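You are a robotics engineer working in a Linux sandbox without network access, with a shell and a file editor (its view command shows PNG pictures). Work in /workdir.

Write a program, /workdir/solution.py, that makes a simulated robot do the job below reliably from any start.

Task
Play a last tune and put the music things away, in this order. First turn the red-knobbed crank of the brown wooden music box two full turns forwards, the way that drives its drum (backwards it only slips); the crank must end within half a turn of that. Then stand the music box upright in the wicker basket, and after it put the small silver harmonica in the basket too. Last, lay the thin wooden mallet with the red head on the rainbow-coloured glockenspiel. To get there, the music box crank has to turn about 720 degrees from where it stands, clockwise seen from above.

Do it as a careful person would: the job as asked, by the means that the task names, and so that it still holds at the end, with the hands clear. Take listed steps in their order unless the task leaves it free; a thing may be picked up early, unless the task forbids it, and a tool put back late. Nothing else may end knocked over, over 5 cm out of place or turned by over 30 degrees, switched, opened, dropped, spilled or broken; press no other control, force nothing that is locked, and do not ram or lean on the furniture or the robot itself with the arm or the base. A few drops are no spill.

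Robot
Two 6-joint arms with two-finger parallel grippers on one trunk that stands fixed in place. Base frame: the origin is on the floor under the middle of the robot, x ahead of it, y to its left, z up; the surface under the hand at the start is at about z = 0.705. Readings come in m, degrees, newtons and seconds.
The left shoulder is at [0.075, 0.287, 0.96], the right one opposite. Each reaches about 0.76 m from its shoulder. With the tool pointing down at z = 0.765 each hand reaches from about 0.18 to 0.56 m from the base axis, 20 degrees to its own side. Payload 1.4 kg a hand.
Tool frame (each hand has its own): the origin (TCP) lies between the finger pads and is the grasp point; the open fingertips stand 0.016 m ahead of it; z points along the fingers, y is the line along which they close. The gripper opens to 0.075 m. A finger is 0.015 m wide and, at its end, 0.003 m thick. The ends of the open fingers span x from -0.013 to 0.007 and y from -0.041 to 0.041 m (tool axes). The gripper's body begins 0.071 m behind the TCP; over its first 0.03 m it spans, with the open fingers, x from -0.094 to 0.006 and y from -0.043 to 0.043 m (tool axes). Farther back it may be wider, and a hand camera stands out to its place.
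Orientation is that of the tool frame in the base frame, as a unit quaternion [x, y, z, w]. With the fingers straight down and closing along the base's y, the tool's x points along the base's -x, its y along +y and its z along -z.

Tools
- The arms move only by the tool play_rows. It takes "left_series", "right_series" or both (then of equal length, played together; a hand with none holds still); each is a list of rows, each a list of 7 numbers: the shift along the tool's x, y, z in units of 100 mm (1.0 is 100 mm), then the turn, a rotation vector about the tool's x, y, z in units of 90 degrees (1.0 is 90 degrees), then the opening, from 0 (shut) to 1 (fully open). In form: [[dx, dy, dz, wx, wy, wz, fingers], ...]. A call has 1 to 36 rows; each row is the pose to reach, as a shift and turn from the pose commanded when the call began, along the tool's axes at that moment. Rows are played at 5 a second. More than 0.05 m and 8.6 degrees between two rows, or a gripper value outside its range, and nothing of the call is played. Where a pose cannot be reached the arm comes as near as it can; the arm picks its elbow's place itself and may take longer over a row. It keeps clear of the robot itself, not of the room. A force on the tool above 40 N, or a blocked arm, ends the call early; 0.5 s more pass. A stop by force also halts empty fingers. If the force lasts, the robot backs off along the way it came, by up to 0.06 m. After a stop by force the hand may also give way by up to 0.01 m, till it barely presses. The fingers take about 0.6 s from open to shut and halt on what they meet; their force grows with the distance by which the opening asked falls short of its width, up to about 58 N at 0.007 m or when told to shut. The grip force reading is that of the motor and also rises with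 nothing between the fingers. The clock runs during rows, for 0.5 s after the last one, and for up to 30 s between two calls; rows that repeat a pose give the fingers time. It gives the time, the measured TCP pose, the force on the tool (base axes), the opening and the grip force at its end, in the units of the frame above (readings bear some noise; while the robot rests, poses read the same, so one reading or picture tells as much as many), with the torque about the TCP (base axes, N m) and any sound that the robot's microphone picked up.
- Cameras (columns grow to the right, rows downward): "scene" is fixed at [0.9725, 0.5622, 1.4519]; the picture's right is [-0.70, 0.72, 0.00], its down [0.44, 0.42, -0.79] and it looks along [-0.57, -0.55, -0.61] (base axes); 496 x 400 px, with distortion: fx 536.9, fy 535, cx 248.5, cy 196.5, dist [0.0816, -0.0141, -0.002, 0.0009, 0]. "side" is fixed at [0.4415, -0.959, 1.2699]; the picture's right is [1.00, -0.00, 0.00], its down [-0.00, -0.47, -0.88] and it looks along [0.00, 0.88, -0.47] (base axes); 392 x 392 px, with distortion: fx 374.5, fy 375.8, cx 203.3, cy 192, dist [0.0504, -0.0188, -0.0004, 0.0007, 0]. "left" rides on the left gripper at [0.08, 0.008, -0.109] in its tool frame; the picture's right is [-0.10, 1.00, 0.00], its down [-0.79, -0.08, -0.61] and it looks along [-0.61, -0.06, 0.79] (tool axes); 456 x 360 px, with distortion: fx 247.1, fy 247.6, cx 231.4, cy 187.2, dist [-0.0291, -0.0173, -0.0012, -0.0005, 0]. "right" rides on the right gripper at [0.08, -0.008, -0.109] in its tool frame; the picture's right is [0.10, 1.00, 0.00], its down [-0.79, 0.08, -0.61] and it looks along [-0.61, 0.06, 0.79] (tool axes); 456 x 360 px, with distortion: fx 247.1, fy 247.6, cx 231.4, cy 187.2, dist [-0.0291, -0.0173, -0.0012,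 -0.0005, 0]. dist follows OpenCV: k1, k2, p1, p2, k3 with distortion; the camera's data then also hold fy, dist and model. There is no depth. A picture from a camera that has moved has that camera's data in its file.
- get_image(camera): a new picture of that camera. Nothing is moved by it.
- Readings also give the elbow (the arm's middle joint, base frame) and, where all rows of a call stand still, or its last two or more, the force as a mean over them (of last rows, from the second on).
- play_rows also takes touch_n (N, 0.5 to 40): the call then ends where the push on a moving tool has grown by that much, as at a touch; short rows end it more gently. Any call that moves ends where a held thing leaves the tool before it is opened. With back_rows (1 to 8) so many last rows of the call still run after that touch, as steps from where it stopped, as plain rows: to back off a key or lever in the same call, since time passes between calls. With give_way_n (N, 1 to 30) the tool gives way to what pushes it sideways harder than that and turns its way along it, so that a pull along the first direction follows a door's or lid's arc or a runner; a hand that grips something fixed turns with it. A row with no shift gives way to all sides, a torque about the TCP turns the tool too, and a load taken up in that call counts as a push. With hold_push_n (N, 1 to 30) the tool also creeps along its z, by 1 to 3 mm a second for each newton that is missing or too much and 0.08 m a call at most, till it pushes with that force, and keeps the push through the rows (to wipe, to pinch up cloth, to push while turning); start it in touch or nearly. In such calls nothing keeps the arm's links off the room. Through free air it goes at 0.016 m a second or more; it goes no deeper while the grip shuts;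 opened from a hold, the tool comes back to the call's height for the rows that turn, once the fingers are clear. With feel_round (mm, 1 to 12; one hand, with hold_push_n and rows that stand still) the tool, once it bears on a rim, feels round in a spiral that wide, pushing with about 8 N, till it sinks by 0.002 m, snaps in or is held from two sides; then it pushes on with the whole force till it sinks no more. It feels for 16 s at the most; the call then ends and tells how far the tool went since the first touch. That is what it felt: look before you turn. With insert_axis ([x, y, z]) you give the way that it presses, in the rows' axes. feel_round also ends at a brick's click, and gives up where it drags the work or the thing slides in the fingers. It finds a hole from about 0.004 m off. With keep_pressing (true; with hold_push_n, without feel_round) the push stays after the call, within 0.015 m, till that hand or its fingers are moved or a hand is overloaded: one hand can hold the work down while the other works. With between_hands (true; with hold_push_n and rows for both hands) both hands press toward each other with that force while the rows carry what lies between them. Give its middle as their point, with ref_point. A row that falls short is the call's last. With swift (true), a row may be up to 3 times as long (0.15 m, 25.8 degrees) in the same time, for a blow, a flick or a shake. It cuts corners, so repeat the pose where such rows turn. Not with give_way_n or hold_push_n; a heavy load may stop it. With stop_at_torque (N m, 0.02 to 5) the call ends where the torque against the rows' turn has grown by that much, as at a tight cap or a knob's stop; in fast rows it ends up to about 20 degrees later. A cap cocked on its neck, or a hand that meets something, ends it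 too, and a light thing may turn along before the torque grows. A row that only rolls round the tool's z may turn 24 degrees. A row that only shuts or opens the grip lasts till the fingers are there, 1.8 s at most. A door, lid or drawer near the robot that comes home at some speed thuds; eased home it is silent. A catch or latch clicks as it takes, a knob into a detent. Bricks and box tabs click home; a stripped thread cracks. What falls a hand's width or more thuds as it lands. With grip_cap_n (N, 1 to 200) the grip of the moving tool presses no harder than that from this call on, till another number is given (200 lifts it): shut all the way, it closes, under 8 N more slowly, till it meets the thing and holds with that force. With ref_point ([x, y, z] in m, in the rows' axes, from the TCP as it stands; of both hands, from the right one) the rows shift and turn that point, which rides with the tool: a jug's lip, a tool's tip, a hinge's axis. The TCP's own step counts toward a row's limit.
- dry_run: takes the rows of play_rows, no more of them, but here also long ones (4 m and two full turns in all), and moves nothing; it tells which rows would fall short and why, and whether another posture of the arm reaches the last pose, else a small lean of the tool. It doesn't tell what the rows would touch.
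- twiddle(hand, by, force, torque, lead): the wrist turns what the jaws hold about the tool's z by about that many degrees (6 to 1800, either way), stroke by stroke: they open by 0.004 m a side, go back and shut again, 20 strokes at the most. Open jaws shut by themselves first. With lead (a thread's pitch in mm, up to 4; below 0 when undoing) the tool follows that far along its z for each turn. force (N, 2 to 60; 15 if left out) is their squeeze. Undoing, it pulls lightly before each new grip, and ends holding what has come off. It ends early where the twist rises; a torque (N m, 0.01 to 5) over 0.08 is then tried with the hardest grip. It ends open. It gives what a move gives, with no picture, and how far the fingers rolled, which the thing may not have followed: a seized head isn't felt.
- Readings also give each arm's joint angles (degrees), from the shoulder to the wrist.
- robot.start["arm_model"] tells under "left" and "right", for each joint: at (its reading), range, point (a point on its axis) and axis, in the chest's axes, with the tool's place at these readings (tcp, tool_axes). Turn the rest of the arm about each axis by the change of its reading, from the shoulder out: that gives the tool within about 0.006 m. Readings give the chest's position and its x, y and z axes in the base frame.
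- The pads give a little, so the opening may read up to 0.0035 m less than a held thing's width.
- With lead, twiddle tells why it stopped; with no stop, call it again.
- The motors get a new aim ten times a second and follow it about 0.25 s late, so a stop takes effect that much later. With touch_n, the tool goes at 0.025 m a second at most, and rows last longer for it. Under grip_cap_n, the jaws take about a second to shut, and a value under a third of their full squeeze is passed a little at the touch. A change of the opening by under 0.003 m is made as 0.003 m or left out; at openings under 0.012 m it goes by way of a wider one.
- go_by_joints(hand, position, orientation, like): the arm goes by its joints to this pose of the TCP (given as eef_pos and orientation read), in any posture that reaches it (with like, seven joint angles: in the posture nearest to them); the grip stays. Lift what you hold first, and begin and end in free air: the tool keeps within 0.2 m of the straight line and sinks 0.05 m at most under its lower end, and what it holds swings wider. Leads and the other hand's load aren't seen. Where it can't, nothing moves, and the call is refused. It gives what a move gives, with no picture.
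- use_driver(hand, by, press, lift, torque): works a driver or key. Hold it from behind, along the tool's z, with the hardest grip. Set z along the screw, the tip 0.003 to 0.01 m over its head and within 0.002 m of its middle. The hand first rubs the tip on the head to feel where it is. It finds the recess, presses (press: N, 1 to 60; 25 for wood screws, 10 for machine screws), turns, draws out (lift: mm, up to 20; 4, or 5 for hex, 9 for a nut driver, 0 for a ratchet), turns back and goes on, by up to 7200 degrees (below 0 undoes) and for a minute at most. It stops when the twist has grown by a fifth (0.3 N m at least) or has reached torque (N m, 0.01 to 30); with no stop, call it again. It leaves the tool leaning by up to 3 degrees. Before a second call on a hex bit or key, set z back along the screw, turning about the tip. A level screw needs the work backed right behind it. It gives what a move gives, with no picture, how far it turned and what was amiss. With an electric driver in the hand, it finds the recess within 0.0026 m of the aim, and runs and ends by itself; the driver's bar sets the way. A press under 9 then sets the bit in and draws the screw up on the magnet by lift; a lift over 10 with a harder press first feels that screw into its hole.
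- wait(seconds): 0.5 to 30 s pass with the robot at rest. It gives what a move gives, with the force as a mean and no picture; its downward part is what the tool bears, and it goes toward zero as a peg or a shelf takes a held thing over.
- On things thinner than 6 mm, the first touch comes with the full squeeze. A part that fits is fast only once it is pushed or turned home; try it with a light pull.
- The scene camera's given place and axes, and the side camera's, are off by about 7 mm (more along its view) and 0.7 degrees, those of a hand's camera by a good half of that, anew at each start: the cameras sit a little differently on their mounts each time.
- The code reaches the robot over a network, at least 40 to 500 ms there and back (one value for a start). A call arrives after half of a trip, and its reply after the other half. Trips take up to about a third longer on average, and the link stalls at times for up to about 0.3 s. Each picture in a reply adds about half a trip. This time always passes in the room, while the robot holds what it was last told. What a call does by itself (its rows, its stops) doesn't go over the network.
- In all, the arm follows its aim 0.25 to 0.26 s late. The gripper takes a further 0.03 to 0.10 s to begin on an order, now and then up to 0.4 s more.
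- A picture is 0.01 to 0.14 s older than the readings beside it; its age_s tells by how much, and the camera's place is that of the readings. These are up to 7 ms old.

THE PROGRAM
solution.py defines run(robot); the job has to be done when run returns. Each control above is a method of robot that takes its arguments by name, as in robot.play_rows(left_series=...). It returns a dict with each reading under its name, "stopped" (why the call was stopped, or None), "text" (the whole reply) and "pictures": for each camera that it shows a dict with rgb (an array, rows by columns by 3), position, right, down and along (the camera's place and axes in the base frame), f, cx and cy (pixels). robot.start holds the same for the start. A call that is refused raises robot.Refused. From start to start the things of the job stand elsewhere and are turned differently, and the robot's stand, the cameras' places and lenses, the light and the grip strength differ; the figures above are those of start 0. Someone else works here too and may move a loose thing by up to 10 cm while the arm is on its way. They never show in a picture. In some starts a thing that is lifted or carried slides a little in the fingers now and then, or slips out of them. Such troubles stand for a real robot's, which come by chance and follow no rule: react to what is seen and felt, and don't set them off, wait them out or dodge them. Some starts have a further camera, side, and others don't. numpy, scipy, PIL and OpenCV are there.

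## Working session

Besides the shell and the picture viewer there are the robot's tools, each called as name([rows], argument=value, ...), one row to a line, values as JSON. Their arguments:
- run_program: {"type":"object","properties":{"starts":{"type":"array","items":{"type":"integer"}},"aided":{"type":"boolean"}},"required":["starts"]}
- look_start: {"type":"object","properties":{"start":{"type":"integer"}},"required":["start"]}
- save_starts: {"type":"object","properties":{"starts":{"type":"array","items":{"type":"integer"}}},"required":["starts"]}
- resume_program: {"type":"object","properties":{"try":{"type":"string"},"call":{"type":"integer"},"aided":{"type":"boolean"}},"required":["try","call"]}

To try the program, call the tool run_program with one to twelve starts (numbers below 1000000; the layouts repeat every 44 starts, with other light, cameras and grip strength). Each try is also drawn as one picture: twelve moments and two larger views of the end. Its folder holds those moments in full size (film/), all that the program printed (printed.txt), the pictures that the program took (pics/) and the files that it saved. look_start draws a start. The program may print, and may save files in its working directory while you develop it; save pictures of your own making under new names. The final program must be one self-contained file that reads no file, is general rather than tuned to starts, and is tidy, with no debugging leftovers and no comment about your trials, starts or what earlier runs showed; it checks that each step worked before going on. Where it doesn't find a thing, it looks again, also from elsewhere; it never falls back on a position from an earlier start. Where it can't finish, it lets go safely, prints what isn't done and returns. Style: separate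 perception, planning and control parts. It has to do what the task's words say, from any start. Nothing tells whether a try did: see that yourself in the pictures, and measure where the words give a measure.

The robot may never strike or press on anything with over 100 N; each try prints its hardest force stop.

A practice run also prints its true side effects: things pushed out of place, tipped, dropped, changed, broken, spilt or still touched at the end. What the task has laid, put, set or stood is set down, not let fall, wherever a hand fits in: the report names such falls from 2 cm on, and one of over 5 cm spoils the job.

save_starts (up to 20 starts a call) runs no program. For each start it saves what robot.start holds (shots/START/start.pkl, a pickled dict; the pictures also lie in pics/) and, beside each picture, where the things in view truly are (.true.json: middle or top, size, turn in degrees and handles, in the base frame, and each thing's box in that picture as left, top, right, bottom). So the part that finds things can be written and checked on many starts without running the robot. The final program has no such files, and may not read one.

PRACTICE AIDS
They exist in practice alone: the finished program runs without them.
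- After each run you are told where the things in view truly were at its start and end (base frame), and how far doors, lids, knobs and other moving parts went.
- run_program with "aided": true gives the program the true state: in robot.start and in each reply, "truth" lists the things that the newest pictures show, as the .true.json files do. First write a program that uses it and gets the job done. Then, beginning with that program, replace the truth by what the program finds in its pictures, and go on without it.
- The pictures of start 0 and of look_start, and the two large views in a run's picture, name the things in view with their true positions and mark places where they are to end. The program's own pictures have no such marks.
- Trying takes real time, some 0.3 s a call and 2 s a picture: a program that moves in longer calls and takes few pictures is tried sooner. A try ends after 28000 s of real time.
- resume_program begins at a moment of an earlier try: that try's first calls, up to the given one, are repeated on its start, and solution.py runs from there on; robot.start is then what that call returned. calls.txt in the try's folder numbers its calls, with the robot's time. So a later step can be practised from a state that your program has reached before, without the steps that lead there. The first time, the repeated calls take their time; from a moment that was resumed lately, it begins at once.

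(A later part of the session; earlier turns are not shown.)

```bash
cd /workdir; cat dev/src/00_head.py dev/src/10_geometry.py dev/src/15_shapes.py dev/src/17_bodies.py dev/src/20_kinematics.py
```

```text
"""Wind the music box, put it and the harmonica in the basket, and lay the mallet on the glockenspiel."""

import copy
import functools
from dataclasses import dataclass

import cv2
import numpy as np
from scipy import ndimage
from scipy.spatial.transform import Rotation
# ======================================================================================
# Geometry. Frames are 4 x 4 matrices; lengths are in metres and angles in radians.
# All helpers also take stacks of frames.
# ======================================================================================

X, Y, Z = np.eye(3)
DEG = np.pi / 180


def unit(v):
    return v / np.maximum(np.linalg.norm(v, axis=-1, keepdims=True), 1e-12)


def wrap(angle):
    return (angle + np.pi) % (2 * np.pi) - np.pi


def vector(x, y, z):
    return np.stack(np.broadcast_arrays(x, y, z), -1).astype(float)


def shift(offset):
    frame = np.broadcast_to(np.eye(4), np.shape(offset)[:-1] + (4, 4)).copy()
    frame[..., :3, 3] = offset
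    return frame


def turn(axis, angle):
    """The frame that turns by an angle about an axis through the origin."""
    rotvec = np.asarray(axis) * np.asarray(angle, float)[..., None]
    frame = shift(np.zeros_like(rotvec))
    if rotvec.size:
        frame[..., :3, :3] = Rotation.from_rotvec(rotvec.reshape(-1, 3)).as_matrix().reshape(frame[..., :3, :3].shape)
    return frame


def from_axes(axes, position):
    frame = shift(position)
    frame[:3, :3] = Rotation.from_matrix(np.transpose(axes)).as_matrix()
    return frame


def level(x, y, z, yaw):
    return shift(vector(x, y, z)) @ turn(Z, yaw)


def downward(yaw, tilt=0.0):
    """A tool with its fingers down, tilted about the line along which they close."""
    return turn(Z, yaw) @ turn(Y, np.pi - np.asarray(tilt))


def inverse(frame):
    back = np.zeros_like(frame)
    back[..., :3, :3] = np.swapaxes(frame[..., :3, :3], -1, -2)
    back[..., 3, 3] = 1
    return back @ shift(-frame[..., :3, 3])


def carry(frame, points):
    """Points given in a frame, expressed in that frame's parent."""
    return np.asarray(points) @ np.swapaxes(frame[..., :3, :3], -1, -2) + frame[..., None, :3, 3]


def from_twist(twist):
    return shift(twist[..., :3]) @ turn(twist[..., 3:], 1.0)


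def to_twist(frame):
    rotvec = Rotation.from_matrix(frame[..., :3, :3].reshape(-1, 3, 3)).as_rotvec()
    return np.concatenate([frame[..., :3, 3], rotvec.reshape(frame.shape[:-2] + (3,))], -1)


def apart(first, second):
    """The distance and the angle between two frames."""
    twist = to_twist(inverse(first) @ second)
    return np.linalg.norm(twist[..., :3], axis=-1), np.linalg.norm(twist[..., 3:], axis=-1)


def yaw_of(frame):
    return np.arctan2(frame[..., 1, 0], frame[..., 0, 0])


def tilt_of(frame):
    return np.arccos(np.clip(frame[..., 2, 2], -1, 1))


def grid(*ranges):
    """All combinations of the given values, as one flat array for each range."""
    return [values.ravel() for values in np.meshgrid(*ranges, indexing="ij")]


def block(xs, ys, zs):
    return np.stack(grid(xs, ys, zs), -1)


def lathe(profile, sides=20):
    """Corners of a round solid about the z axis, from (height, radius) pairs."""
    around = np.linspace(0, 2 * np.pi, sides, endpoint=False)
    return np.vstack([vector(radius * np.cos(around), radius * np.sin(around), z) for z, radius in profile])
# ======================================================================================
# What the things and the hand look like. A thing's frame lies under its middle.
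# ======================================================================================

TABLE = 0.705
BOX, BASKET, HARMONICA, MALLET, GLOCKENSPIEL = "music box", "basket", "harmonica", "mallet", "glockenspiel"
BOTH = np.array([-1.0, 1.0])

BASKET_FLOOR, BASKET_HEIGHT = 0.008, 0.13
BASKET_INSIDE, BASKET_OUTSIDE = np.array([0.151, 0.096]), np.array([0.18, 0.125])
BAR_TOP = 0.0225
CRANK_AXLE, CRANK_LENGTH, KNOB_RADIUS = np.array([0.029, 0.011, 0.111]), 0.032, 0.0077
FULL_OPENING = 0.075

# Each colour's middle and half range: hue (degrees), saturation, brightness and roughness,
# the last two against the table top.
COLOURS = {
    "table": ((-74, 0.40, 0.00, 0.0), (8, 0.22, 0.30, 0.2)),
    "wicker": ((-63, 0.52, -0.15, 0.5), (7, 0.25, 0.30, 0.28)),
    "wood": ((-43, 0.55, -0.27, 0.0), (12, 0.30, 0.20, 1.0)),
    "steel": ((0, 0.00, -0.02, 0.0), (180, 0.18, 0.27, 1.0)),
    "brass": ((-73, 1.00, -0.10, 0.0), (9, 0.44, 0.30, 1.0)),
    "comb": ((-55, 0.28, -0.30, 0.0), (25, 0.30, 0.16, 1.0)),
    "hand": ((0, 0.00, -0.35, 0.0), (180, 0.18, 0.20, 1.0)),
    "stick": ((-55, 0.33, 0.03, 0.0), (10, 0.10, 0.15, 1.0)),
    "red": ((-13, 1.00, -0.22, 0.0), (14, 0.48, 0.25, 1.0)),
    "orange": ((-54, 1.00, -0.05, 0.0), (10, 0.45, 0.15, 1.0)),
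    "yellow": ((-80, 1.00, 0.04, 0.0), (7, 0.45, 0.15, 1.0)),
    "green": ((-131, 0.80, 0.00, 0.0), (18, 0.55, 0.17, 1.0)),
    "blue": ((138, 0.60, -0.08, 0.0), (22, 0.42, 0.17, 1.0)),
    "purple": ((61, 0.60, -0.14, 0.0), (20, 0.42, 0.20, 1.0)),
}


@dataclass
class Shape:
    """Convex parts as (colour, corners), the upper ones last, and how finely they can be seen."""
    parts: list
    cell: float = 0.004
    contrast: float = 0.03
    blur: float = 1.0

    @property
    def corners(self):
        return np.vstack([corners for _, corners in self.parts])


def knob_place(crank):
    return CRANK_AXLE + CRANK_LENGTH * vector(np.cos(crank), np.sin(crank), 0)


def box_shape():
    drum = lathe([(-0.036, 0.009), (0.02, 0.009)])[:, ::-1] + [0, 0.011, 0.064]
    return Shape([("wood", block(0.07 * BOTH, 0.045 * BOTH, (0, 0.048))),
                  ("steel", block((-0.0365, 0.0395), 0.028 * BOTH, (0.05, 0.054))),
                  ("brass", drum),
                  ("brass", block((0.02, 0.0375), (-0.003, 0.025), (0.054, 0.078)))], cell=0.005)


def basket_shape():
    def rounded(half_x, half_y, radius, z):
        centres = block((half_x - radius) * BOTH, (half_y - radius) * BOTH, [0])
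        return (centres[:, None] + lathe([(z, radius)], 16)).reshape(-1, 3)

    corners = np.vstack([rounded(0.162, 0.107, 0.027, 0.003), rounded(*BASKET_OUTSIDE, 0.037, 0.121),
                         rounded(0.173, 0.118, 0.03, BASKET_HEIGHT)])
    return Shape([("wicker", corners)], cell=0.008, blur=2.0)


def harmonica_shape():
    return Shape([("comb", block(0.0485 * BOTH, 0.012 * BOTH, (0.002, 0.015))),
                  ("steel", block(0.0485 * BOTH, 0.0122 * BOTH, (0.017, 0.019)))], blur=1.4)


def mallet_shape():
    head = np.array([0.088, 0, 0.012])
    stick = carry(turn(Y, -2.4 * DEG), lathe([(-0.188, 0.0033), (-0.011, 0.0035)], 12)[:, ::-1])
    over = np.linspace(0, np.pi, 11)
    ball = 0.0114 * lathe(zip(np.cos(over), np.sin(over)))
    return Shape([("stick", stick + head), ("red", ball + head)], contrast=0.01)


def glockenspiel_shape():
    colours = ("red", "orange", "yellow", "green", "blue", "purple")
    return Shape([(colour, block(0.035 * (i - 2.5) + 0.0138 * BOTH, (0.062 - 0.004 * i) * BOTH, (0.02, BAR_TOP)))
                  for i, colour in enumerate(colours)], cell=0.006)


def finger_shape(width):
    """Both fingers in the tool frame. Each cut is (z, back x, front x, set-back of the inner face, thickness)."""
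    cuts = [(0.0165, -0.0065, 0.0056, 0, 0.003), (-0.008, -0.029, 0.005, 0.001, 0.0074),
            (-0.047, -0.065, 0.005, 0.0046, 0.0236), (-0.06, -0.075, 0.005, 0.0046, 0.0238)]
    corners = np.array([[(back, inner, z), (front, 0, z), (front, thick, z)] for z, back, front, inner, thick in cuts])
    corners[..., 1] += width / 2
    return Shape([("hand", piece.reshape(-1, 3) * [1, side, 1]) for side in BOTH
                  for piece in (corners[:2], corners[1:])])


SHAPES = {BOX: box_shape(), BASKET: basket_shape(), HARMONICA: harmonica_shape(), MALLET: mallet_shape(),
          GLOCKENSPIEL: glockenspiel_shape()}
def slab(xs, ys, zs):
    """A cuboid as (frame, half sizes)."""
    low, high = np.array([xs, ys, zs]).T
    return shift((low + high) / 2), (high - low) / 2


def basket_walls():
    walls = []
    for quarter in range(4):
        depth, length = np.roll(BASKET_INSIDE, quarter)
        spin = turn(Z, quarter * np.pi / 2)
        walls.append((spin @ shift([depth + 0.0145, 0, 0.064]) @ turn(Y, 5 * DEG), np.array([0.008, length + 0.029, 0.066])))
        walls.append((spin @ level(depth + 0.008, length + 0.008, 0.065, np.pi / 4), np.array([0.008, 0.02, 0.065])))
    return walls


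# The room that each thing takes up.
SLABS = {
    BOX: [slab(0.07 * BOTH, 0.045 * BOTH, (0, 0.05)), slab(0.04 * BOTH, 0.028 * BOTH, (0.05, 0.078)),
          slab((0.025, 0.069), (-0.004, 0.026), (0.078, 0.125))],
    BASKET: basket_walls(),
    HARMONICA: [slab(0.051 * BOTH, 0.014 * BOTH, (0, 0.021))],
    MALLET: [slab((-0.1, 0.076), 0.004 * BOTH, (0, 0.015)), slab((0.076, 0.1), 0.012 * BOTH, (0, 0.024))],
    GLOCKENSPIEL: [slab(0.11 * BOTH, 0.0625 * BOTH, (0, 0.026))],
}
TRUNK = [slab((-0.1, 0.18), 0.42 * BOTH, (0.8, 0.857))] + [slab((0, 0.11), y + 0.045 * BOTH, (0.857, 1.05))
                                                           for y in (-0.3, 0, 0.3)]


def slab_points(slabs, spacing=np.inf):
    """The corners of cuboids, with further points along their level edges."""
    points = []
    for frame, half in slabs:
        xs, ys = (np.linspace(-h, h, 2 + int(2 * h / spacing)) for h in half[:2])
        zs = half[2] * BOTH
        points.append(carry(frame, np.unique(np.vstack([block(xs, ys[[0, -1]], zs), block(xs[[0, -1]], ys, zs)]), axis=0)))
    return np.vstack(points)


def finger_tips(width):
    return block((-0.0065, 0.0056), (width / 2 + 0.003) * BOTH, [0.0165])


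def hand_balls(width):
    """Balls (x, y, z, radius) that mark the surface of the fingers, the palm, the wrist and the camera."""
    balls = []
    for up in np.linspace(0, 1, 6):
        xs = np.linspace(-0.007 - 0.08 * up, 0.006, 2 + int(3 * up))
        balls += [(*point, 0) for point in block(xs, (width / 2 + 0.003 + 0.021 * up ** 1.4) * BOTH, [0.0165 - 0.071 * up])]
    balls += [(*point, 0) for point in block(np.linspace(-0.094, 0.006, 5), 0.043 * BOTH, (-0.071, -0.101))]
    balls += [(-0.044, 0, z, 0.045) for z in (-0.125, -0.166, -0.205, -0.24)]
    return np.array(balls + [(0.03, 0, -0.115, 0.014), (0.08, 0, -0.109, 0.022)])
class Arm:
    """Kinematics of one arm: a turning shoulder, three joints in one plane, a swing and a roll."""

    def __init__(self, model, chest):
        used = [i for i, (low, high) in enumerate(model["range"]) if high > low]
        self.at = np.radians(model["at"])[used]
        self.low, self.high = np.radians(model["range"])[used].T
        self.points = p = np.array(model["point"])[used] + chest
        self.axes = a = unit(np.array(model["axis"])[used])
        self.tool = from_axes(model["tool_axes"], np.array(model["tcp"]) + chest)
        wrist = p[5] + a[5] * np.dot(p[4] - p[5], a[5])
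        self.wrist = carry(inverse(self.tool), [wrist])[0]
        self.offset = np.linalg.norm((p[1] - p[0])[:2])
        self.upper, self.fore, self.neck = np.linalg.norm([p[2] - p[1], p[3] - p[2], wrist - p[3]], axis=1)
        side = np.sign(a[0, 2])
        self.signs = np.array([side, 1, 1, 1, side, side])
        self.zero = self.at - self.signs * self._angles(self.tool)

    def links(self, joints):
        """How each link has moved away from the model's posture."""
        moved = [np.eye(4)]
        for i, (point, axis) in enumerate(zip(self.points, self.axes)):
            moved.append(moved[-1] @ shift(point) @ turn(axis, joints[..., i] - self.at[i]) @ shift(-point))
        return moved[1:]

    def pose(self, joints):
        return self.links(joints)[-1] @ self.tool

    def skeleton(self, joints):
        """The places of the shoulder, the elbow, the forearm's end and the wrist."""
        links = self.links(joints)
        places = [carry(links[i], [self.points[i]])[0] for i in (1, 2, 3)]
        return np.array(places + [carry(links[-1] @ self.tool, [self.wrist])[0]])

    def solve(self, tool):
        """Joint angles for a tool frame. Out of reach, the elbow is straight."""
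        middle = (self.low + self.high) / 2
        return middle + wrap(self.zero + self.signs * self._angles(tool) - middle)

    def _angles(self, tool):
        wrist = tool[..., :3, :] @ np.r_[self.wrist, 1]
        away = wrist - self.points[0]
        bearing = np.arctan2(away[..., 1], away[..., 0])
        cos, sin = np.cos(bearing)[..., None], np.sin(bearing)[..., None]
        outward = cos * tool[..., 0, :3] + sin * tool[..., 1, :3]
        across = cos * tool[..., 1, :3] - sin * tool[..., 0, :3]
        pitch = np.pi - np.arctan2(outward[..., 2], -tool[..., 2, 2])
        swing = np.arcsin(np.clip(across[..., 2], -1, 1))
        roll = np.arctan2(across[..., 0], across[..., 1])
        out = np.hypot(away[..., 0], away[..., 1]) - self.offset - self.neck * np.sin(pitch)
        up = wrist[..., 2] - self.points[1, 2] - self.neck * np.cos(pitch)
        span = np.hypot(out, up)
        cosine = (span ** 2 - self.upper ** 2 - self.fore ** 2) / (2 * self.upper * self.fore)
        bend = np.arccos(np.clip(cosine, -1, 1))
        lift = np.arctan2(out, up) - np.arctan2(self.fore * np.sin(bend), self.upper + self.fore * np.cos(bend))
        return np.stack([bearing, lift, bend, pitch - lift - bend, -swing, roll], -1)
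```

```bash
cd /workdir; cat dev/src/45_belief.py dev/src/47_world.py
```

```text
class Belief:
    """A Kalman filter over the errors of the arms' readings, of the cameras' places, and the things' frames.

    Each arm has a lasting bias in its joints and a slack that changes as it moves. A thing's frame is a
    twist away from its anchor, which is fixed in the room or in the hand that holds it."""
    BIAS, SLACK = np.radians([1.0, 1.0, 1.5, 2.5, 2.5, 2.5]), np.full(6, 0.4 * DEG)
    HAND_CAMERA = np.array([0.004, 0.004, 0.006, 0.5 * DEG, 0.5 * DEG, 0.5 * DEG])
    FIXED_CAMERA = np.array([0.008, 0.008, 0.015, 0.8 * DEG, 0.8 * DEG, 0.8 * DEG])
    FIT_NOISE = np.diag([0.0007, 0.0007, 0.0007, 0.25 * DEG, 0.25 * DEG, 0.25 * DEG]) ** 2
    FIT_WEIGHT = 0.25

    def __init__(self, arms, cameras):
        self.arms = arms
        spreads = {camera: self.HAND_CAMERA if camera in arms else self.FIXED_CAMERA for camera in cameras}
        spreads.update({(side, "bias"): self.BIAS for side in arms})
        spreads.update({(side, "slack"): self.SLACK for side in arms})
        spreads.update({name: np.zeros(6) for name in SHAPES})
        self.rows = {key: row for row, key in enumerate(spreads)}
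        self.state = np.zeros((len(spreads), 6))
        self.doubt = np.diag(np.concatenate(list(spreads.values())) ** 2)
        self.joints, self.anchors, self.holders = {}, {}, {}

    def fork(self):
        other = copy.copy(self)
        other.__dict__.update({key: value.copy() for key, value in vars(self).items()})
        return other

    def _part(self, key, state=None):
        return (self.state if state is None else state)[..., self.rows[key], :]

    def _fade(self, key, kept, spread):
        """Keep a share of what is known about one part, and add the given uncertainty."""
        span = slice(6 * self.rows[key], 6 * self.rows[key] + 6)
        self.state[self.rows[key]] *= kept
        self.doubt[span] *= kept
        self.doubt[:, span] *= kept
        self.doubt[span, span] += np.diag(spread) ** 2

    def move(self, side, joints):
        kept = np.exp(-np.linalg.norm(joints - self.joints.get(side, joints)) / (90 * DEG))
        self._fade((side, "slack"), kept, self.SLACK * np.sqrt(1 - kept ** 2))
        self.joints[side] = joints

    def anchor(self, name, frame, spread, holder=None):
        self._fade(name, 0, spread)
        self.anchors[name], self.holders[name] = frame, holder

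    def loosen(self, name, spread):
        self._fade(name, 1, spread)

    def error(self, side, state=None):
        return self._part((side, "bias"), state) + self._part((side, "slack"), state)

    def tool(self, side, state=None):
        return self.arms[side].pose(self.joints[side] + self.error(side, state))

    def thing(self, name, state=None):
        frame = self.anchors[name] @ from_twist(self._part(name, state))
        return self.tool(self.holders[name], state) @ frame if self.holders[name] else frame

    def camera(self, view, state=None):
        frame = view.given @ from_twist(self._part(view.camera, state))
        if view.camera in self.arms:
            read = self.arms[view.camera].pose(self.joints[view.camera])
            return self.tool(view.camera, state) @ inverse(read) @ frame
        return frame

    def _linearise(self, view, target):
        """The frame of a thing or a hand in a camera's axes, and how it changes with the state."""
        step, size = 1e-5, self.state.size
        states = self.state + step * np.eye(size + 1, size, -1).reshape(size + 1, -1, 6)
        frames = inverse(self.camera(view, states)) @ (self.tool if target in self.arms else self.thing)(target, states)
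        return frames[0], to_twist(inverse(frames[0]) @ frames[1:]).T / step

    def expect(self, view, target):
        frame, slope = self._linearise(view, target)
        return frame, slope @ self.doubt @ slope.T + self.FIT_NOISE

    def absorb(self, view, target, fit):
        soften = np.linalg.inv(np.eye(6) / self.FIT_WEIGHT + fit.information @ self.FIT_NOISE)
        information, pull, before = soften @ fit.information, soften @ fit.pull, self.state
        for _ in range(2):
            frame, slope = self._linearise(view, target)
            miss = to_twist(inverse(frame) @ fit.frame) + slope @ (self.state - before).ravel()
            gain = self.doubt @ slope.T @ np.linalg.inv(np.eye(6) + information @ slope @ self.doubt @ slope.T)
            self.state = before + (gain @ (information @ miss + pull)).reshape(-1, 6)
        doubt = self.doubt - gain @ information @ slope @ self.doubt
        self.doubt = (doubt + doubt.T) / 2
def lying(place, yaw):
    """The uncertainty of a thing that lies level."""
    return np.array([place, place, 0.0007, 0.3 * DEG, 0.3 * DEG, yaw * DEG])


def within(frame, half, points):
    """Whether points lie over a rectangle about a frame's origin."""
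    return (np.abs(carry(inverse(frame), points)[..., :2]) < half).all(-1)


class World:
    """What the pictures and readings tell about the arms and the things."""
    HELD = np.array([0.003, 0.003, 0.003, 3 * DEG, 3 * DEG, 3 * DEG])
    NEUTRAL, ENOUGH, SURE = 0.4, 0.12, 0.68
    CELL = 0.01
    CELLS = vector(np.arange(0.1, 1.1, CELL)[:, None], np.arange(-0.7, 0.8, CELL), TABLE)

    def __init__(self, start):
        self.arms = {side: Arm(model, start["chest position"]) for side, model in start["arm_model"].items()}
        self.cameras = list(start["pictures"])
        self.belief = Belief(self.arms, self.cameras)
        self.patterns = {name: Pattern(shape) for name, shape in SHAPES.items()}
        self.table_colours = {camera: [] for camera in self.cameras}
        self.widths, self.crank, self.footprints = {}, None, []
        self.seen_bare = np.zeros(self.CELLS.shape[:2])
        self.random = np.random.default_rng(0)
        self.feel(start)

    def feel(self, readings):
        for side, arm in self.arms.items():
            axes = Rotation.from_quat(readings[f"{side}_orientation"]).as_matrix().T
            self.belief.move(side, arm.solve(from_axes(axes, readings[f"{side}_eef_pos"])))
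            self.widths[side] = readings[f"{side}_gripper_width"]

    def joints(self, side):
        return self.belief.joints[side] + self.belief.error(side)

    def tool(self, side):
        return self.belief.tool(side)

    def frame(self, name):
        return self.belief.thing(name)

    def held_by(self, side):
        return next((name for name, holder in self.belief.holders.items() if holder == side), None)

    def resting(self):
        """The frames of all known things that no hand holds."""
        return {name: self.frame(name) for name, holder in self.belief.holders.items() if holder is None}

    def support(self, name, place):
        """What a thing at this place lies on: its name (None for the table) and its height."""
        things = self.resting()
        if name != BASKET and BASKET in things and within(things[BASKET], BASKET_INSIDE, [place])[0]:
            return BASKET, TABLE + BASKET_FLOOR
        if name == MALLET and GLOCKENSPIEL in things and within(things[GLOCKENSPIEL], (0.1, 0.055), [place])[0]:
            return GLOCKENSPIEL, TABLE + BAR_TOP
        return None, TABLE

    def on_table(self, points):
        """Whether points lie over the part of the table that things have been seen to rest on and between."""
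        hull = cv2.convexHull(np.vstack(self.footprints).astype(np.float32))[:, 0]
        outward = unit((np.roll(hull, -1, 0) - hull)[:, ::-1] * [1, -1])
        return (points[..., :2] @ outward.T < (hull * outward).sum(1) + 0.01).all(-1)

    def bare(self, points):
        """Whether some picture has shown nothing but table top under these points."""
        cells = np.round((points[..., :2] - self.CELLS[0, 0, :2]) / self.CELL).astype(int).clip(0, np.array(self.seen_bare.shape) - 1)
        return self.seen_bare[cells[..., 0], cells[..., 1]] > 0.5

    def _laid(self, name, frame):
        return level(*frame[:2, 3], self.support(name, frame[:3, 3])[1], yaw_of(frame))

    def take(self, name, side, grip):
        """Attach a thing to a hand. The jaws centre it and line it up, but leave it where it is along their faces."""
        off = to_twist(inverse(self.tool(side)) @ self.frame(name) @ grip) * [1, 0, 1, 0, 1, 0]
        self.belief.anchor(name, from_twist(off) @ inverse(grip), self.HELD, side)

    def leave(self, name, dropped=False):
        self.belief.anchor(name, self._laid(name, self.frame(name)), lying(0.03, 20) if dropped else lying(0.006, 6))

    def slide(self, frames):
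        for name, frame in frames.items():
            if not np.allclose(frame, self.frame(name)):
                self.belief.anchor(name, frame, lying(0.008, 4))

    def develop(self, camera, picture):
        """A view of a picture in which the robot's own parts are left out."""
        view = View(camera, picture)
        colours = self.table_colours[camera]
        if view.table is not None:
            colours.append(view.table)
        view.table = np.median(colours, 0) if colours else typical("table")
        if camera in self.arms and self.widths[camera] > 0.95 * FULL_OPENING:
            self._fit_fingers(view)
        eye = inverse(self.belief.camera(view))
        for side in self.arms:
            view = view.without(eye, self._arm_solids(side, side == camera), 3)
        bare = sample(view.likeness("table") * view.free, view.project(eye, self.CELLS), cv2.BORDER_CONSTANT)
        self.seen_bare = np.maximum(self.seen_bare, ndimage.uniform_filter(bare, 3))
        return view

    def _fit_fingers(self, view):
        tips = copy.copy(view)
        tips.free = view.free * (np.arange(len(view.free)) < 0.755 * len(view.free))[:, None]
        frame, doubt = self.belief.expect(view, view.camera)
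        fit = fit_outline(tips, finger_shape(self.widths[view.camera]), frame, frame, doubt, (16, 11, 7, 5, 3, 3, 3))
        if fit and fit.quality > 0.7:
            self.belief.absorb(view, view.camera, fit)

    def _arm_solids(self, side, hand_only):
        solids = [corners for _, corners in finger_shape(self.widths[side]).parts]
        solids.append(block((-0.094, 0.006), 0.05 * BOTH, (-0.058, -0.101)))
        if hand_only:
            return [carry(self.tool(side), corners) for corners in solids]
        solids.append(block((-0.09, 0.1), 0.025 * BOTH, (-0.09, -0.135)))
        ball = 0.045 * lathe([(-0.9, 0.5), (0, 1), (0.9, 0.5)], 8)
        bones = np.vstack([self.arms[side].skeleton(self.joints(side)), carry(self.tool(side), [[-0.044, 0, -0.1]])])
        return ([carry(self.tool(side), corners) for corners in solids]
                + [np.vstack([ball + first, ball + second]) for first, second in zip(bones, bones[1:])])

    def _unobstructed(self, view, name):
        """The view without those parts of other things that could stand in front of this one."""
        base = self.frame(name)[2, 3] if name in self.belief.anchors else TABLE
        height = base + 0.6 * SHAPES[name].corners[:, 2].max()
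        solids = [carry(self.frame(other), slab_points([piece])) for other in self.belief.anchors if other != name
                  for piece in SLABS[other]]
        solids = [np.maximum(corners, [-np.inf, -np.inf, height]) for corners in solids if corners[:, 2].max() > height + 0.01]
        return view.without(inverse(self.belief.camera(view)), solids, 1)

    def _match(self, belief, view, name, rough):
        """Lay a thing over a view near where a belief expects it, and correct the belief by that.
        Returns how well it matches, from 0 to 1, and how much this view counts."""
        shape, pattern = SHAPES[name], self.patterns[name]
        expected, doubt = belief.expect(view, name)
        frame = expected
        if pattern.shown(view, frame) < 0.2:
            return 0.0, 0.0
        for scale in (1.3, 0.4) if rough else ():
            draws = self.random.normal(size=(250, 6)) * np.linspace(0, scale, 250)[:, None] ** 0.5
            frames = frame @ from_twist(draws @ np.linalg.cholesky(doubt).T)
            offsets = to_twist(inverse(expected) @ frames)
            frame = frames[np.argmax(pattern.score(view, frames) - 0.006 * (offsets @ np.linalg.inv(doubt) * offsets).sum(1))]
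        inside = belief.holders[name] is None and self.support(name, belief.thing(name)[:3, 3])[0] == BASKET
        fit = fit_outline(view, shape, frame, expected, doubt, (11, 7, 5, 3, 3), "wicker" if inside else "table")
        shown = pattern.shown(view, fit.frame) if fit else 0
        if shown < 0.2:
            return 0.0, 0.0
        offset = to_twist(inverse(expected) @ fit.frame)
        surprise = max(offset @ np.linalg.solve(doubt, offset) - 16, 0)
        match = np.sqrt(max(pattern.score(view, fit.frame) / shown, 0) * fit.quality) * np.exp(-surprise / 40)
        if match > self.NEUTRAL + 0.05 and fit.quality > 0.45:
            belief.absorb(view, name, fit)
        return match, min(shown, fit.share) * min(1, fit.count / 80) ** 0.5

    def _weigh(self, belief, views, name, found=None):
        """The evidence of all views for a belief about a thing, and how much they count in all."""
        matches, weights = np.transpose([self._match(belief, view, name, view is not found)
                                         for view in sorted(views, key=lambda view: view is not found)])
        return weights @ (matches - self.NEUTRAL), weights.sum()

    def locate(self, name, views, lost=False):
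        """Bring a thing's frame up to date, searching the views if it seems to be elsewhere. Returns whether it was seen."""
        views = [self._unobstructed(view, name) for view in views]
        best, evidence, weight = self.belief.fork(), 0.0, 0.0
        known, held = name in best.anchors, best.holders.get(name)
        if known:
            best.loosen(name, self.HELD if held else lying(0.001, 0.6))
            evidence, weight = self._weigh(best, views, name)
        doubtful = evidence < (self.SURE - self.NEUTRAL) * weight if weight > 0.25 else lost or not known
        if doubtful and not held:
            bar = max(evidence + 0.1, 1.5 * self.ENOUGH) if known else self.ENOUGH
            for view in views:
                for frame in self.patterns[name].search(view, self.belief.camera(view), TABLE, 2):
                    if self._possible(name, frame):
                        trial = self.belief.fork()
                        trial.anchor(name, self._laid(name, frame), lying(0.04, 8))
                        support, _ = self._weigh(trial, views, name, view)
                        if support > bar:
                            best, evidence, bar = trial, support, support
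        if evidence > 0:
            self._adopt(best, name)
        if evidence > 3 * self.ENOUGH and not held:
            self.footprints.append(carry(self.frame(name), slab_points(SLABS[name]))[:, :2])
        return evidence > self.ENOUGH

    def _adopt(self, belief, name):
        """Take over a belief. A thing that looks the same both ways round keeps the way it had."""
        if name in (BASKET, HARMONICA) and name in self.belief.anchors and apart(self.frame(name), belief.thing(name))[1] > np.pi / 2:
            belief.anchor(name, belief.thing(name) @ turn(Z, np.pi), lying(0.004, 2))
        self.belief = belief

    def _possible(self, name, frame):
        """A thing cannot lie in the middle of another one, unless that is meant to take it."""
        hosts = {BASKET} if name in (BOX, HARMONICA) else {GLOCKENSPIEL} if name == MALLET else set()
        return not any(within(place, 0.7 * np.abs(SHAPES[other].corners).max(0)[:2], [frame[:3, 3]])[0]
                       for other, place in self.resting().items() if other != name and other not in hosts and name != BASKET)

    def read_crank(self, views, middle):
        """Find the crank's angle, within half a turn of the given one, as that at which its knob looks red."""
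        cranks = middle + np.arange(-180, 180, 2) * DEG
        knobs = shift(knob_place(cranks))
        core = lathe([(-0.008, 0.004), (0, 0.005), (0.007, 0.004)], 6)
        scores, weights = np.zeros((2, len(cranks)))
        for view in views:
            eye = inverse(self.belief.camera(view))
            others = [carry(frame, corners) for name, frame in self.resting().items()
                      for colour, corners in SHAPES[name].parts if colour == "red"]
            frame = eye @ self.frame(BOX)
            aside = unit(np.cross(inverse(frame)[:3, 3] - CRANK_AXLE, Z))
            flanks = BOTH[:, None, None] * 1.9 * KNOB_RADIUS * aside + vector(0, 0, [-0.006, 0, 0.006])
            redness = view.likeness("red") * view.free
            dimmed = redness * (0.6 + 0.4 * view.without(eye, others, 2).free)
            inner, outer = (view.project(frame @ knobs, points) for points in (core, flanks.reshape(-1, 3)))
            weight = np.mean(view.focus) / np.linalg.norm(frame[:3, 3])
            scores += weight * (sample(dimmed, inner, cv2.BORDER_CONSTANT).mean(1) - 0.7 * sample(redness, outer).mean(1))
            weights += weight * (0.3 + 0.7 * sample(view.free, inner, cv2.BORDER_CONSTANT).mean(1))
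        scores = ndimage.gaussian_filter1d(scores / weights, 2, mode="wrap")
        if scores.max() < 0.3:
            return False
        offsets = wrap(cranks - cranks[scores.argmax()])
        peak = np.clip(scores - 0.6 * scores.max(), 0, None) * (np.abs(offsets) < 25 * DEG)
        self.crank = cranks[scores.argmax()] + np.average(offsets, weights=peak)
        return True
```

```bash
cd /workdir; cat dev/src/50_reach.py dev/src/55_plans.py
```

```text
# ======================================================================================
# Planning: how the hand gets somewhere
# ======================================================================================

CRUISE = TABLE + BASKET_HEIGHT + 0.035
LEAST_BEND, MOST_LEAN = 22 * DEG, 60 * DEG


def heights(frames, points):
    return frames[..., 2, :3] @ points.T + frames[..., 2, 3:]


@dataclass
class Body:
    """A hand with its load, in the tool frame: balls on its surface, and the points on which it would stand."""
    balls: np.ndarray
    feet: np.ndarray
    load: np.ndarray = None

    @staticmethod
    def empty(opening):
        return Body(hand_balls(opening), finger_tips(opening))

    @staticmethod
    def holding(name, load, opening):
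        points = carry(load, slab_points(SLABS[name][:1 if name == BOX else None], 0.04))
        return Body(np.vstack([hand_balls(opening), np.c_[points, np.zeros(len(points))]]),
                    np.vstack([finger_tips(opening), carry(load, slab_points(SLABS[name]))]), load)

    def lowest(self, tools):
        return (heights(tools, self.balls[:, :3]) - self.balls[:, 3]).min(-1)


def clearance(tools, balls, obstacles, far=0.04):
    """The smallest gap between the balls and the cuboids for each tool frame, counted up to a limit."""
    flat = tools.reshape(-1, 4, 4)
    points, radii = np.c_[balls[:, :3], np.ones(len(balls))].T.astype(np.float32), balls[:, 3].astype(np.float32)
    places = (flat[:, :3].reshape(-1, 4).astype(np.float32) @ points).reshape(len(flat), 3, len(balls))
    low, high = (places - radii).min(2) - far, (places + radii).max(2) + far
    gaps = np.full(len(flat), far)
    for frame, half in obstacles:
        extent = np.abs(frame[:3, :3]) @ half
        near = ((low < frame[:3, 3] + extent) & (high > frame[:3, 3] - extent)).all(1)
        if near.any():
            local = (inverse(frame) @ flat[near]).astype(np.float32)
            square = sum(np.maximum(np.abs(local[:, k] @ points) - np.float32(half[k]), 0) ** 2 for k in range(3))
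            gaps[near] = np.minimum(gaps[near], (np.sqrt(square) - radii).min(1))
    return gaps.reshape(tools.shape[:-2])


def gap_cost(gap):
    return np.where(gap > 0.007, np.clip((0.032 - gap) / 0.014, 0, None) ** 2, np.inf)


def pivoted(frames, point, axis, angle):
    return shift(point) @ turn(axis, angle) @ shift(-point) @ frames


class Reach:
    """Postures and paths of one arm, in true joint angles."""

    def __init__(self, world, side):
        self.world, self.side, self.arm = world, side, world.arms[side]

    def limits(self):
        error = self.world.belief.error(self.side)
        return self.arm.low + error, self.arm.high + error

    def overstretched(self, joints):
        """Whether the elbow is too straight, or the forearm's end bent down too far."""
        return (joints[..., 2] < LEAST_BEND) | (joints[..., 3] > self.limits()[1][3] - 5 * DEG)

    def margin(self, joints):
        """How far the joints are from the limits that leaning does not relieve; negative if out of reach."""
        low, high = self.limits()
        high[3] = np.inf
        return np.where(self.overstretched(joints), -1, np.minimum(joints - low, high - joints).min(-1))

    def stance(self, tools, feet, most=MOST_LEAN):
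        """Lean tool frames outward just as far as the arm needs to reach them, with the feet staying in
        their place and at their height. Returns the frames and the leans, infinite where more is needed."""
        flat = tools.reshape(-1, 4, 4).copy()
        leans = np.where(self.overstretched(self.arm.solve(flat)), np.inf, 0)

        def leaning(frames, angle):
            middle = carry(frames, [feet.mean(0)])[:, 0]
            leaned = pivoted(frames, middle, np.cross(unit((middle - self.arm.points[0]) * [1, 1, 0]), Z), angle)
            leaned[:, 2, 3] += heights(frames, feet).min(1) - heights(leaned, feet).min(1)
            return leaned

        short = np.flatnonzero(leans)
        short = short[~self.overstretched(self.arm.solve(leaning(flat[short], most)))]
        if len(short):
            leans[short] = most
            for step in most / 2 ** np.arange(1, np.log2(most / DEG) + 1):
                leans[short] -= step * ~self.overstretched(self.arm.solve(leaning(flat[short], leans[short] - step)))
            flat[short] = leaning(flat[short], leans[short])
        return flat.reshape(tools.shape), leans.reshape(tools.shape[:-2])

    def column(self, tools, body, shares, most=MOST_LEAN):
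        """Frames straight above the given ones, at these shares of the way up to cruising height."""
        rise = np.maximum(CRUISE - body.lowest(tools), 0)[..., None] * shares
        return self.stance(shift(rise[..., None] * Z) @ tools[..., None, :, :], body.feet, most)

    def rate(self, tools, body, obstacles, easy_lean, keep=None):
        """What it costs to come down to each tool frame from above, or infinity. The lean at the bottom may
        be twice the easy one. The way down is only checked for so many of the best."""
        costs = np.zeros(len(tools))
        for shares, easy, count in (([0.0], easy_lean, None), ([0.25, 0.5, 0.75, 1.0], 35 * DEG, keep)):
            order = np.argsort(costs)[:count]
            order, total = order[np.isfinite(costs[order])], np.full(len(tools), np.inf)
            frames, leans = self.column(tools[order], body, np.array(shares), min(2 * easy, MOST_LEAN))
            margin, lean = self.margin(self.arm.solve(frames)).min(1), leans.max(1) / easy
            fine = margin > 3 * DEG
            total[order[fine]] = np.maximum(costs[order[fine]], lean[fine] ** 2
                                            + np.clip(1 - margin[fine] / (12 * DEG), 0, 1) ** 2
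                                            + gap_cost(clearance(frames[fine], body.balls, obstacles).min(1)))
            costs = total
        return costs

    def along(self, tools, body):
        """Joint angles for a row of tool frames."""
        return self.arm.solve(self.stance(tools, body.feet)[0])

    def above(self, tool, body):
        return self.arm.solve(self.column(tool, body, np.ones(1))[0][0])

    def transit(self, goal, body):
        """A path to the given joint angles that stays at cruising height and keeps the load upright."""
        share = np.linspace(0, 1, 25)[1:-1]
        tools = self.arm.pose(self.world.joints(self.side) * (1 - share[:, None]) + goal * share[:, None])
        if body.load is not None:
            up = (tools @ body.load)[:, :3, 2]
            tools = pivoted(tools, tools[:, :3, 3], unit(np.cross(up, Z)), np.arccos(up[:, 2].clip(-1, 1)))
        tools[:, 2, 3] += np.maximum(CRUISE - body.lowest(tools), 0)
        arches = shift(np.multiply.outer(np.outer([0, 0.03, 0.06, 0.1], np.sqrt(np.sin(np.pi * share))), Z)) @ tools
        arches = self.stance(arches, body.feet)[0]
        best = np.argmax(clearance(arches, body.balls, TRUNK, 0.03).sum(1).round(3))
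        return np.vstack([self.arm.solve(arches[best]), goal])

    def parked(self):
        side = np.sign(self.arm.points[0, 1])
        return self.arm.solve(shift([0.2, 0.56 * side, 1.0]) @ downward(60 * DEG * side))

    def vantage(self, point, distance):
        """Joint angles from which the hand's camera has a point well in view, at about this distance."""
        away = point - self.arm.points[0]
        bearing = np.arctan2(away[1], away[0])
        radius, height, tilt = grid(np.arange(0.22, 0.56, 0.02), np.arange(0.9, 1.15, 0.03), np.arange(-20, 61, 5) * DEG)
        tools = level(*self.arm.points[0, :2], 0, bearing) @ shift(vector(radius, 0, height)) @ downward(0, tilt)
        joints, body = self.arm.solve(tools), Body.empty(FULL_OPENING)
        ray = carry(inverse(tools), [point])[:, 0] - [0.08, 0, -0.109]
        cost = ((np.arctan2(-ray[:, 0], ray[:, 2]) / DEG - 20) / 8) ** 2 + (tilt / (40 * DEG)) ** 2
        cost += ((np.linalg.norm(ray, axis=1) - distance) / 0.05) ** 2
        fine = (self.margin(joints) > 5 * DEG) & (body.lowest(tools) > CRUISE) & (clearance(tools, body.balls, TRUNK) > 0.03)
        return joints[np.argmin(np.where(fine, cost, np.inf))]
# ======================================================================================
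# Planning: where to take hold of things, where to set them down, and how to turn the crank
# ======================================================================================

@dataclass(frozen=True, eq=False)
class Grip:
    """The tool's frame in a thing's frame, the width that it holds and the opening with which it comes."""
    frame: np.ndarray
    width: float
    opening: float
    cost: float = 0.0


def box_grips():
    """The wooden case is wider than the jaws, so the box is held by its gear housing or by its comb's bar."""
    grips = [Grip(shift([0.026, 0.011, 0.074]) @ downward(0, tilt * DEG), 0.0295, 0.052, cost)
             for tilt, cost in ((10, 0), (25, 0.1), (38, 0.3), (48, 0.7))]
    grips.append(Grip(shift([0.028, 0.011, 0.076]) @ downward(np.pi, 8 * DEG), 0.0295, 0.052, 0.4))
    return grips + [Grip(shift([-0.0075, y, 0.071]) @ downward(-np.pi / 2, tilt * DEG), 0.0457, 0.064, cost)
                    for y, tilt, cost in ((-0.016, 0, 2.0), (-0.018, 20, 2.1), (-0.02, 38, 2.5))]


def rod_grips(middle, offsets, width, opening, gap):
    """Grips across a long thing, with the fingertips this far above the table."""
    grips = []
    for offset, tilt, yaw in zip(*grid(offsets, np.radians([0, 15, 30, -12, -24]), [0, np.pi])):
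        frame = downward(yaw, tilt)
        place = shift([middle + offset, 0, gap - carry(frame, finger_tips(0))[:, 2].min()])
        grips.append(Grip(place @ frame, width, opening, (offset / 0.04) ** 2 + (tilt / (45 * DEG)) ** 2))
    return sorted(grips, key=lambda grip: grip.cost)


def rim_grips():
    frames = []
    for quarter, along, flip in zip(*grid(range(4), np.linspace(-1, 1, 9), BOTH)):
        depth, length = np.roll(BASKET_INSIDE, quarter)
        frames.append(turn(Z, quarter * np.pi / 2) @ shift([depth + 0.018, along * (length - 0.025), 0.118])
                      @ downward(flip * np.pi / 2))
    return [Grip(frame, 0.018, 0.056) for frame in frames]


GRIPS = {BOX: box_grips(), BASKET: rim_grips(),
         HARMONICA: rod_grips(0, [0, -0.02, 0.02, -0.036, 0.036], 0.026, 0.054, 0.003),
         MALLET: rod_grips(0.035, [0, -0.025, 0.015], 0.007, 0.04, 0.0)}
# Light things line up with the jaws, so the hand may come at them a little askew, at a cost.
SKEWS = [(np.eye(4), 0.0)] + [(turn(axis, sign * angle * DEG), 1.0) for axis, angle in ((X, 15), (Z, 20)) for sign in BOTH]
PICK_LEAN = {BOX: 9 * DEG, HARMONICA: 9 * DEG, MALLET: 15 * DEG, BASKET: 14 * DEG}
PLACE_LEAN = {BOX: 8 * DEG, HARMONICA: 16 * DEG, MALLET: 24 * DEG}
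HOSTS = {BOX: BASKET, HARMONICA: BASKET, MALLET: GLOCKENSPIEL}
LET_GO = 0.016
BASKET_LEEWAY = 0.035


@dataclass
class Way:
    """A hand and a grip, the frame in which it comes (in the thing's frame), and where the thing goes."""
    cost: float
    side: str
    grip: Grip
    approach: np.ndarray = None
    goal: np.ndarray = None


def cheapest(ways):
    return min((way for way in ways if way and np.isfinite(way.cost)), key=lambda way: way.cost, default=None)


def obstacles_of(things, *ignored):
    return TRUNK + [(frame @ piece, half) for name, frame in things.items() if name not in ignored
                    for piece, half in SLABS[name]]


def with_basket_moved(things, offset):
    return {name: shift(offset) @ frame if within(things[BASKET], BASKET_INSIDE, [frame[:3, 3]])[0] else frame
            for name, frame in things.items()}


def goals(name, host):
    """Frames in which a thing is in the basket or on the glockenspiel, and what speaks against each."""
    if name == MALLET:
        y, yaw, flip = grid([0, -0.008, 0.008, -0.016, 0.016], np.radians([0, -12, 12]), [0, np.pi])
        return host @ level(-0.018 * np.cos(flip), y, BAR_TOP, yaw + flip), (y / 0.012) ** 2 + (yaw / (20 * DEG)) ** 2
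    x, y, yaw = grid(np.arange(-0.12, 0.121, 0.015), np.arange(-0.064, 0.065, 0.016), np.arange(0, 360, 15) * DEG)
    frames = np.random.default_rng(0).permutation(level(x, y, BASKET_FLOOR, yaw))
    frames = frames[within(np.eye(4), BASKET_INSIDE - 0.008, carry(frames, slab_points(SLABS[name][:1]))).all(1)]
    return host @ frames, np.zeros(len(frames))


class Mover:
    """Plans how things are moved, by rating many grips and places. `things` maps names to frames."""
    STAGING_COST, NO_ROOM_COST = 2.5, 12.0

    def __init__(self, world, reach):
        self.world, self.reach = world, reach

    def grips(self, name):
        """The grips of a thing; of the box, those in whose way the knob does not stand."""
        def unblocked(grip):
            x, y, _ = carry(inverse(grip.frame), [knob_place(self.world.crank)])[0]
            return x > 0.02 or abs(y) + KNOB_RADIUS < grip.opening / 2 or abs(y) > grip.opening / 2 + 0.024

        return [grip for grip in GRIPS[name] if name != BOX or unblocked(grip)]

    def pick_costs(self, name, side, opening, tools, things):
        return self.reach[side].rate(tools, Body.empty(opening), obstacles_of(things, name), PICK_LEAN[name])

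    def place_costs(self, name, side, grip, frames, things, keep=None):
        body = Body.holding(name, inverse(grip.frame), grip.width + LET_GO)
        obstacles = obstacles_of(things, name, *[GLOCKENSPIEL] * (name == MALLET))
        return self.reach[side].rate(frames @ grip.frame, body, obstacles, PLACE_LEAN[name], keep)

    def picks(self, name, things):
        """All ways to take hold of a thing where it is, the best first."""
        options = []
        for grip in self.grips(name):
            for skew, cost in SKEWS if name in (HARMONICA, MALLET) else SKEWS[:1]:
                approach, tips = shift(grip.frame[:3, 3]) @ skew @ shift(-grip.frame[:3, 3]) @ grip.frame, finger_tips(grip.opening)
                approach[2, 3] += carry(grip.frame, tips)[:, 2].min() - carry(approach, tips)[:, 2].min()
                options.append((grip, approach, grip.cost + cost))
        ways = []
        for side in self.reach:
            for opening in sorted({grip.opening for grip, _, _ in options}):
                alike = [option for option in options if option[0].opening == opening]
                costs = self.pick_costs(name, side, opening, things[name] @ [option[1] for option in alike], things)
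                ways += [Way(cost + extra, side, grip, approach)
                         for cost, (grip, approach, extra) in zip(costs, alike) if np.isfinite(cost)]
        return sorted(ways, key=lambda way: way.cost)

    def room_for_harmonica(self, things):
        """A function that tells what it will cost to add the harmonica, with the box in a given frame."""
        things = {name: frame for name, frame in things.items() if name != BOX}
        frames, options = goals(HARMONICA, things[BASKET])[0], []
        for side, reach in self.reach.items():
            for grip in [grip for grip in GRIPS[HARMONICA] if grip.frame[0, 3] == 0 and grip.frame[0, 2] >= 0 < grip.frame[1, 1]]:
                costs = grip.cost + self.place_costs(HARMONICA, side, grip, frames, things, 200)
                body, fine = Body.holding(HARMONICA, inverse(grip.frame), grip.width + LET_GO), np.flatnonzero(costs < 6)[:50]
                if len(fine):
                    options.append((costs[fine], reach.column(frames[fine] @ grip.frame, body, np.array([0, 0.3]))[0], body))

        def cost_with(box):
            solids = [(box @ piece, half) for piece, half in SLABS[BOX]]
            return min([np.maximum(costs, gap_cost(clearance(tools, body.balls, solids).min(1))).min()
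                        for costs, tools, body in options] + [self.NO_ROOM_COST])

        return cost_with, min([costs.min() for costs, _, _ in options] + [self.NO_ROOM_COST])

    def finisher(self, name, things):
        """A function that gives the best way for a hand and a grip to set a thing on its host, or None."""
        frames, against = goals(name, things[HOSTS[name]])
        room, least = self.room_for_harmonica(things) if name == BOX else (lambda frame: 0, 0)
        room_at = functools.cache(lambda i: room(frames[i]))

        @functools.cache
        def finish(side, grip, near=None):
            costs = against + self.place_costs(name, side, grip, frames, things, 250)
            if near:
                distance, angle = apart(frames @ grip.frame, self.world.tool(side))
                costs += 2 * distance + 0.3 * angle
            best = Way(np.inf, side, grip)
            for i in np.argsort(costs)[:100]:
                if not costs[i] + least < best.cost - 0.1:
                    break
                best = cheapest([best, Way(costs[i] + room_at(i), side, grip, goal=frames[i])])
            return cheapest([best])

        return finish

    def finishes(self, name, finish):
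        """The ways to set a thing on its host with its plainest grips, the best first."""
        ways = [finish(side, grip) for side in self.reach for grip in self.grips(name)[:14]]
        return sorted(filter(None, ways), key=lambda way: way.cost + way.grip.cost)

    def spots(self, name, things):
        """Frames in which a thing would stand free on the table."""
        random = np.random.default_rng(0)
        frames = level(*random.uniform((0.25, -0.45), (0.56, 0.45), (8000, 2)).T, TABLE, random.uniform(0, 2 * np.pi, 8000))
        outline = slab_points(SLABS[name][:1 if name == BOX else None], 0.04)
        places = carry(frames, outline)
        free = self.world.on_table(places) & (self.world.bare(places) | within(things[name], 0.12, places))
        frames = frames[free.all(1) & ~within(things[BASKET], BASKET_OUTSIDE, frames[:, :3, 3])]
        return frames[clearance(frames, np.c_[outline, np.zeros(len(outline))], obstacles_of(things, name)) > 0.015][:400]

    def staging(self, name, things, picks, finishes, further=None):
        """The best way to move a thing to a spot on the table from which it can be taken to its host."""
        spots = self.spots(name, things)
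        onward = np.min([way.cost + way.grip.cost + self.pick_costs(name, way.side, way.grip.opening, spots @ way.grip.frame, things)
                         for way in finishes[:6]] + [np.full(len(spots), 30.0 if further else np.inf)], 0)
        onward += self.STAGING_COST + (further(spots) if further else 0)
        ways = []
        for pick in picks[:6] if len(spots) else ():
            costs = pick.cost + onward + self.place_costs(name, pick.side, pick.grip, spots, things)
            ways.append(Way(costs.min(), pick.side, pick.grip, pick.approach, spots[costs.argmin()]))
        return cheapest(ways)

    def transfer(self, name, things):
        """The best next move of a thing: to its host, or to a spot from which it can be taken there."""
        picks, finish, best = self.picks(name, things), self.finisher(name, things), None
        for pick in picks[:40]:
            if best and pick.cost > best.cost - 0.2:
                break
            way = finish(pick.side, pick.grip)
            best = cheapest([best, way and Way(pick.cost + way.cost, pick.side, pick.grip, pick.approach, way.goal)])
        if picks and not (best and best.cost < picks[0].cost + self.STAGING_COST):
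            best = cheapest([best, self.staging(name, things, picks, self.finishes(name, finish))])
        return best

    def drag(self, things, offset, known_free=False):
        """The best way to slide the basket by its rim, pulling as nearly in line with its middle as can be."""
        basket, moved = things[BASKET], with_basket_moved(things, offset)
        outline = slab_points(SLABS[BASKET], 0.03)
        swept = carry(shift(np.outer([0.5, 1], offset)) @ basket, outline).reshape(-1, 3)
        swept = swept[~within(basket, BASKET_OUTSIDE + 0.012, swept)]
        others = obstacles_of({name: frame for name, frame in things.items() if moved[name] is frame})
        if not (known_free or self.world.bare(swept).all()) or clearance(np.eye(4), np.c_[swept, np.zeros(len(swept))], others) < 0.012:
            return None
        tools = basket @ [grip.frame for grip in GRIPS[BASKET]]
        lever = np.cross(tools[:, :3, 3] - basket[:3, 3], unit(offset))[:, 2]
        ways = []
        for side in self.reach:
            costs = (lever / 0.05) ** 2 + np.maximum(self.pick_costs(BASKET, side, 0.056, tools, things),
                                                     self.pick_costs(BASKET, side, 0.056, shift(offset) @ tools, moved))
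            grip = GRIPS[BASKET][costs.argmin()]
            ways.append(Way(costs.min(), side, grip, grip.frame, moved[BASKET]))
        return cheapest(ways)

    def basket_aid(self, names, things, so_far):
        """A slide of the basket that makes these things much easier to put in, or None. The basket may be
        too far off for the hands, or leave them no room next to a thing."""
        def pick_cost(state):
            return sum(min([way.cost for way in self.picks(name, state)[:1]] + [self.NO_ROOM_COST]) for name in names)

        def place_cost(state):
            ways = self.finishes(names[0], self.finisher(names[0], state))
            return ways[0].cost + ways[0].grip.cost if ways else 2 * self.NO_ROOM_COST

        picking, placing = pick_cost(things), place_cost(things)
        best, least = None, picking + placing
        shoulder = min((reach.arm.points[0] - things[BASKET][:3, 3] for reach in self.reach.values()), key=np.linalg.norm)
        options = []
        for distance, angle in zip(*grid([BASKET_LEEWAY - 0.002, 0.065, 0.1], np.arange(0, 360, 30) * DEG)):
            offset = distance * turn(Z, angle)[:3, :3] @ unit(shoulder * [1, 1, 0])
            effort = 1.5 + 10 * distance + 1.5 * (np.linalg.norm(so_far + offset) > BASKET_LEEWAY)
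            gain = placing * (np.cos(angle) > 0.4) + picking * (picking > 2)
            way = self.drag(things, offset) if effort < gain else None
            if way:
                options.append((effort + 0.5 * way.cost + pick_cost(with_basket_moved(things, offset)), offset, way))
        for cost, offset, way in sorted(options, key=lambda option: option[0])[:10]:
            if cost + 0.3 < least:
                cost += place_cost(with_basket_moved(things, offset))
                if cost < least:
                    best, least = way, cost
        return best


@dataclass
class Stroke:
    side: str
    cranks: np.ndarray
    flip: float


class Winder:
    """Plans strokes in which the knob rides between the half open fingers."""
    KNOB_IN_TOOL, OPENING, LAG = np.array([-0.01, 0, 0.003]), 0.0315, 17 * DEG

    def __init__(self, reach):
        self.reach = reach
        self.body = Body(hand_balls(self.OPENING), self.KNOB_IN_TOOL[None])

    def tools(self, box, cranks, flip):
        return box @ shift(knob_place(cranks)) @ downward(cranks + flip) @ shift(-self.KNOB_IN_TOOL)

    def _costs(self, side, boxes, cranks, flip, things):
        tools = self.tools(boxes[:, None], cranks, flip).reshape(-1, 4, 4)
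        return self.reach[side].rate(tools, self.body, obstacles_of(things, BOX), 20 * DEG).reshape(len(boxes), len(cranks))

    def turn_costs(self, boxes, things):
        """How hard the worst stretch of a full turn is for a box in each of these frames."""
        cranks = np.arange(0, 360, 30) * DEG
        costs = np.array([self._costs(side, boxes, cranks, flip, things) for side in self.reach for flip in (0, np.pi)])
        return np.maximum(costs, np.roll(costs, 1, -1)).min(0).max(-1)

    def stroke(self, things, crank, goal, last_side):
        """The stroke that takes the knob farthest toward a crank angle, or None."""
        span = min(abs(goal - crank) + self.LAG, 220 * DEG)
        steps = np.linspace(0, span, int(span / (6 * DEG)) + 2)
        cranks, best, most = crank + np.sign(goal - crank) * steps, None, 0
        for side in self.reach:
            for flip in (0, np.pi):
                costs = np.maximum.accumulate(self._costs(side, things[BOX][None], cranks, flip, things)[0])
                gains = (steps - self.LAG) / (1 + 0.2 * costs) * (1 if side == last_side else 0.5)
                if gains.max() > most:
                    best, most = Stroke(side, cranks[:gains.argmax() + 1], flip), gains.max()
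        return best
```

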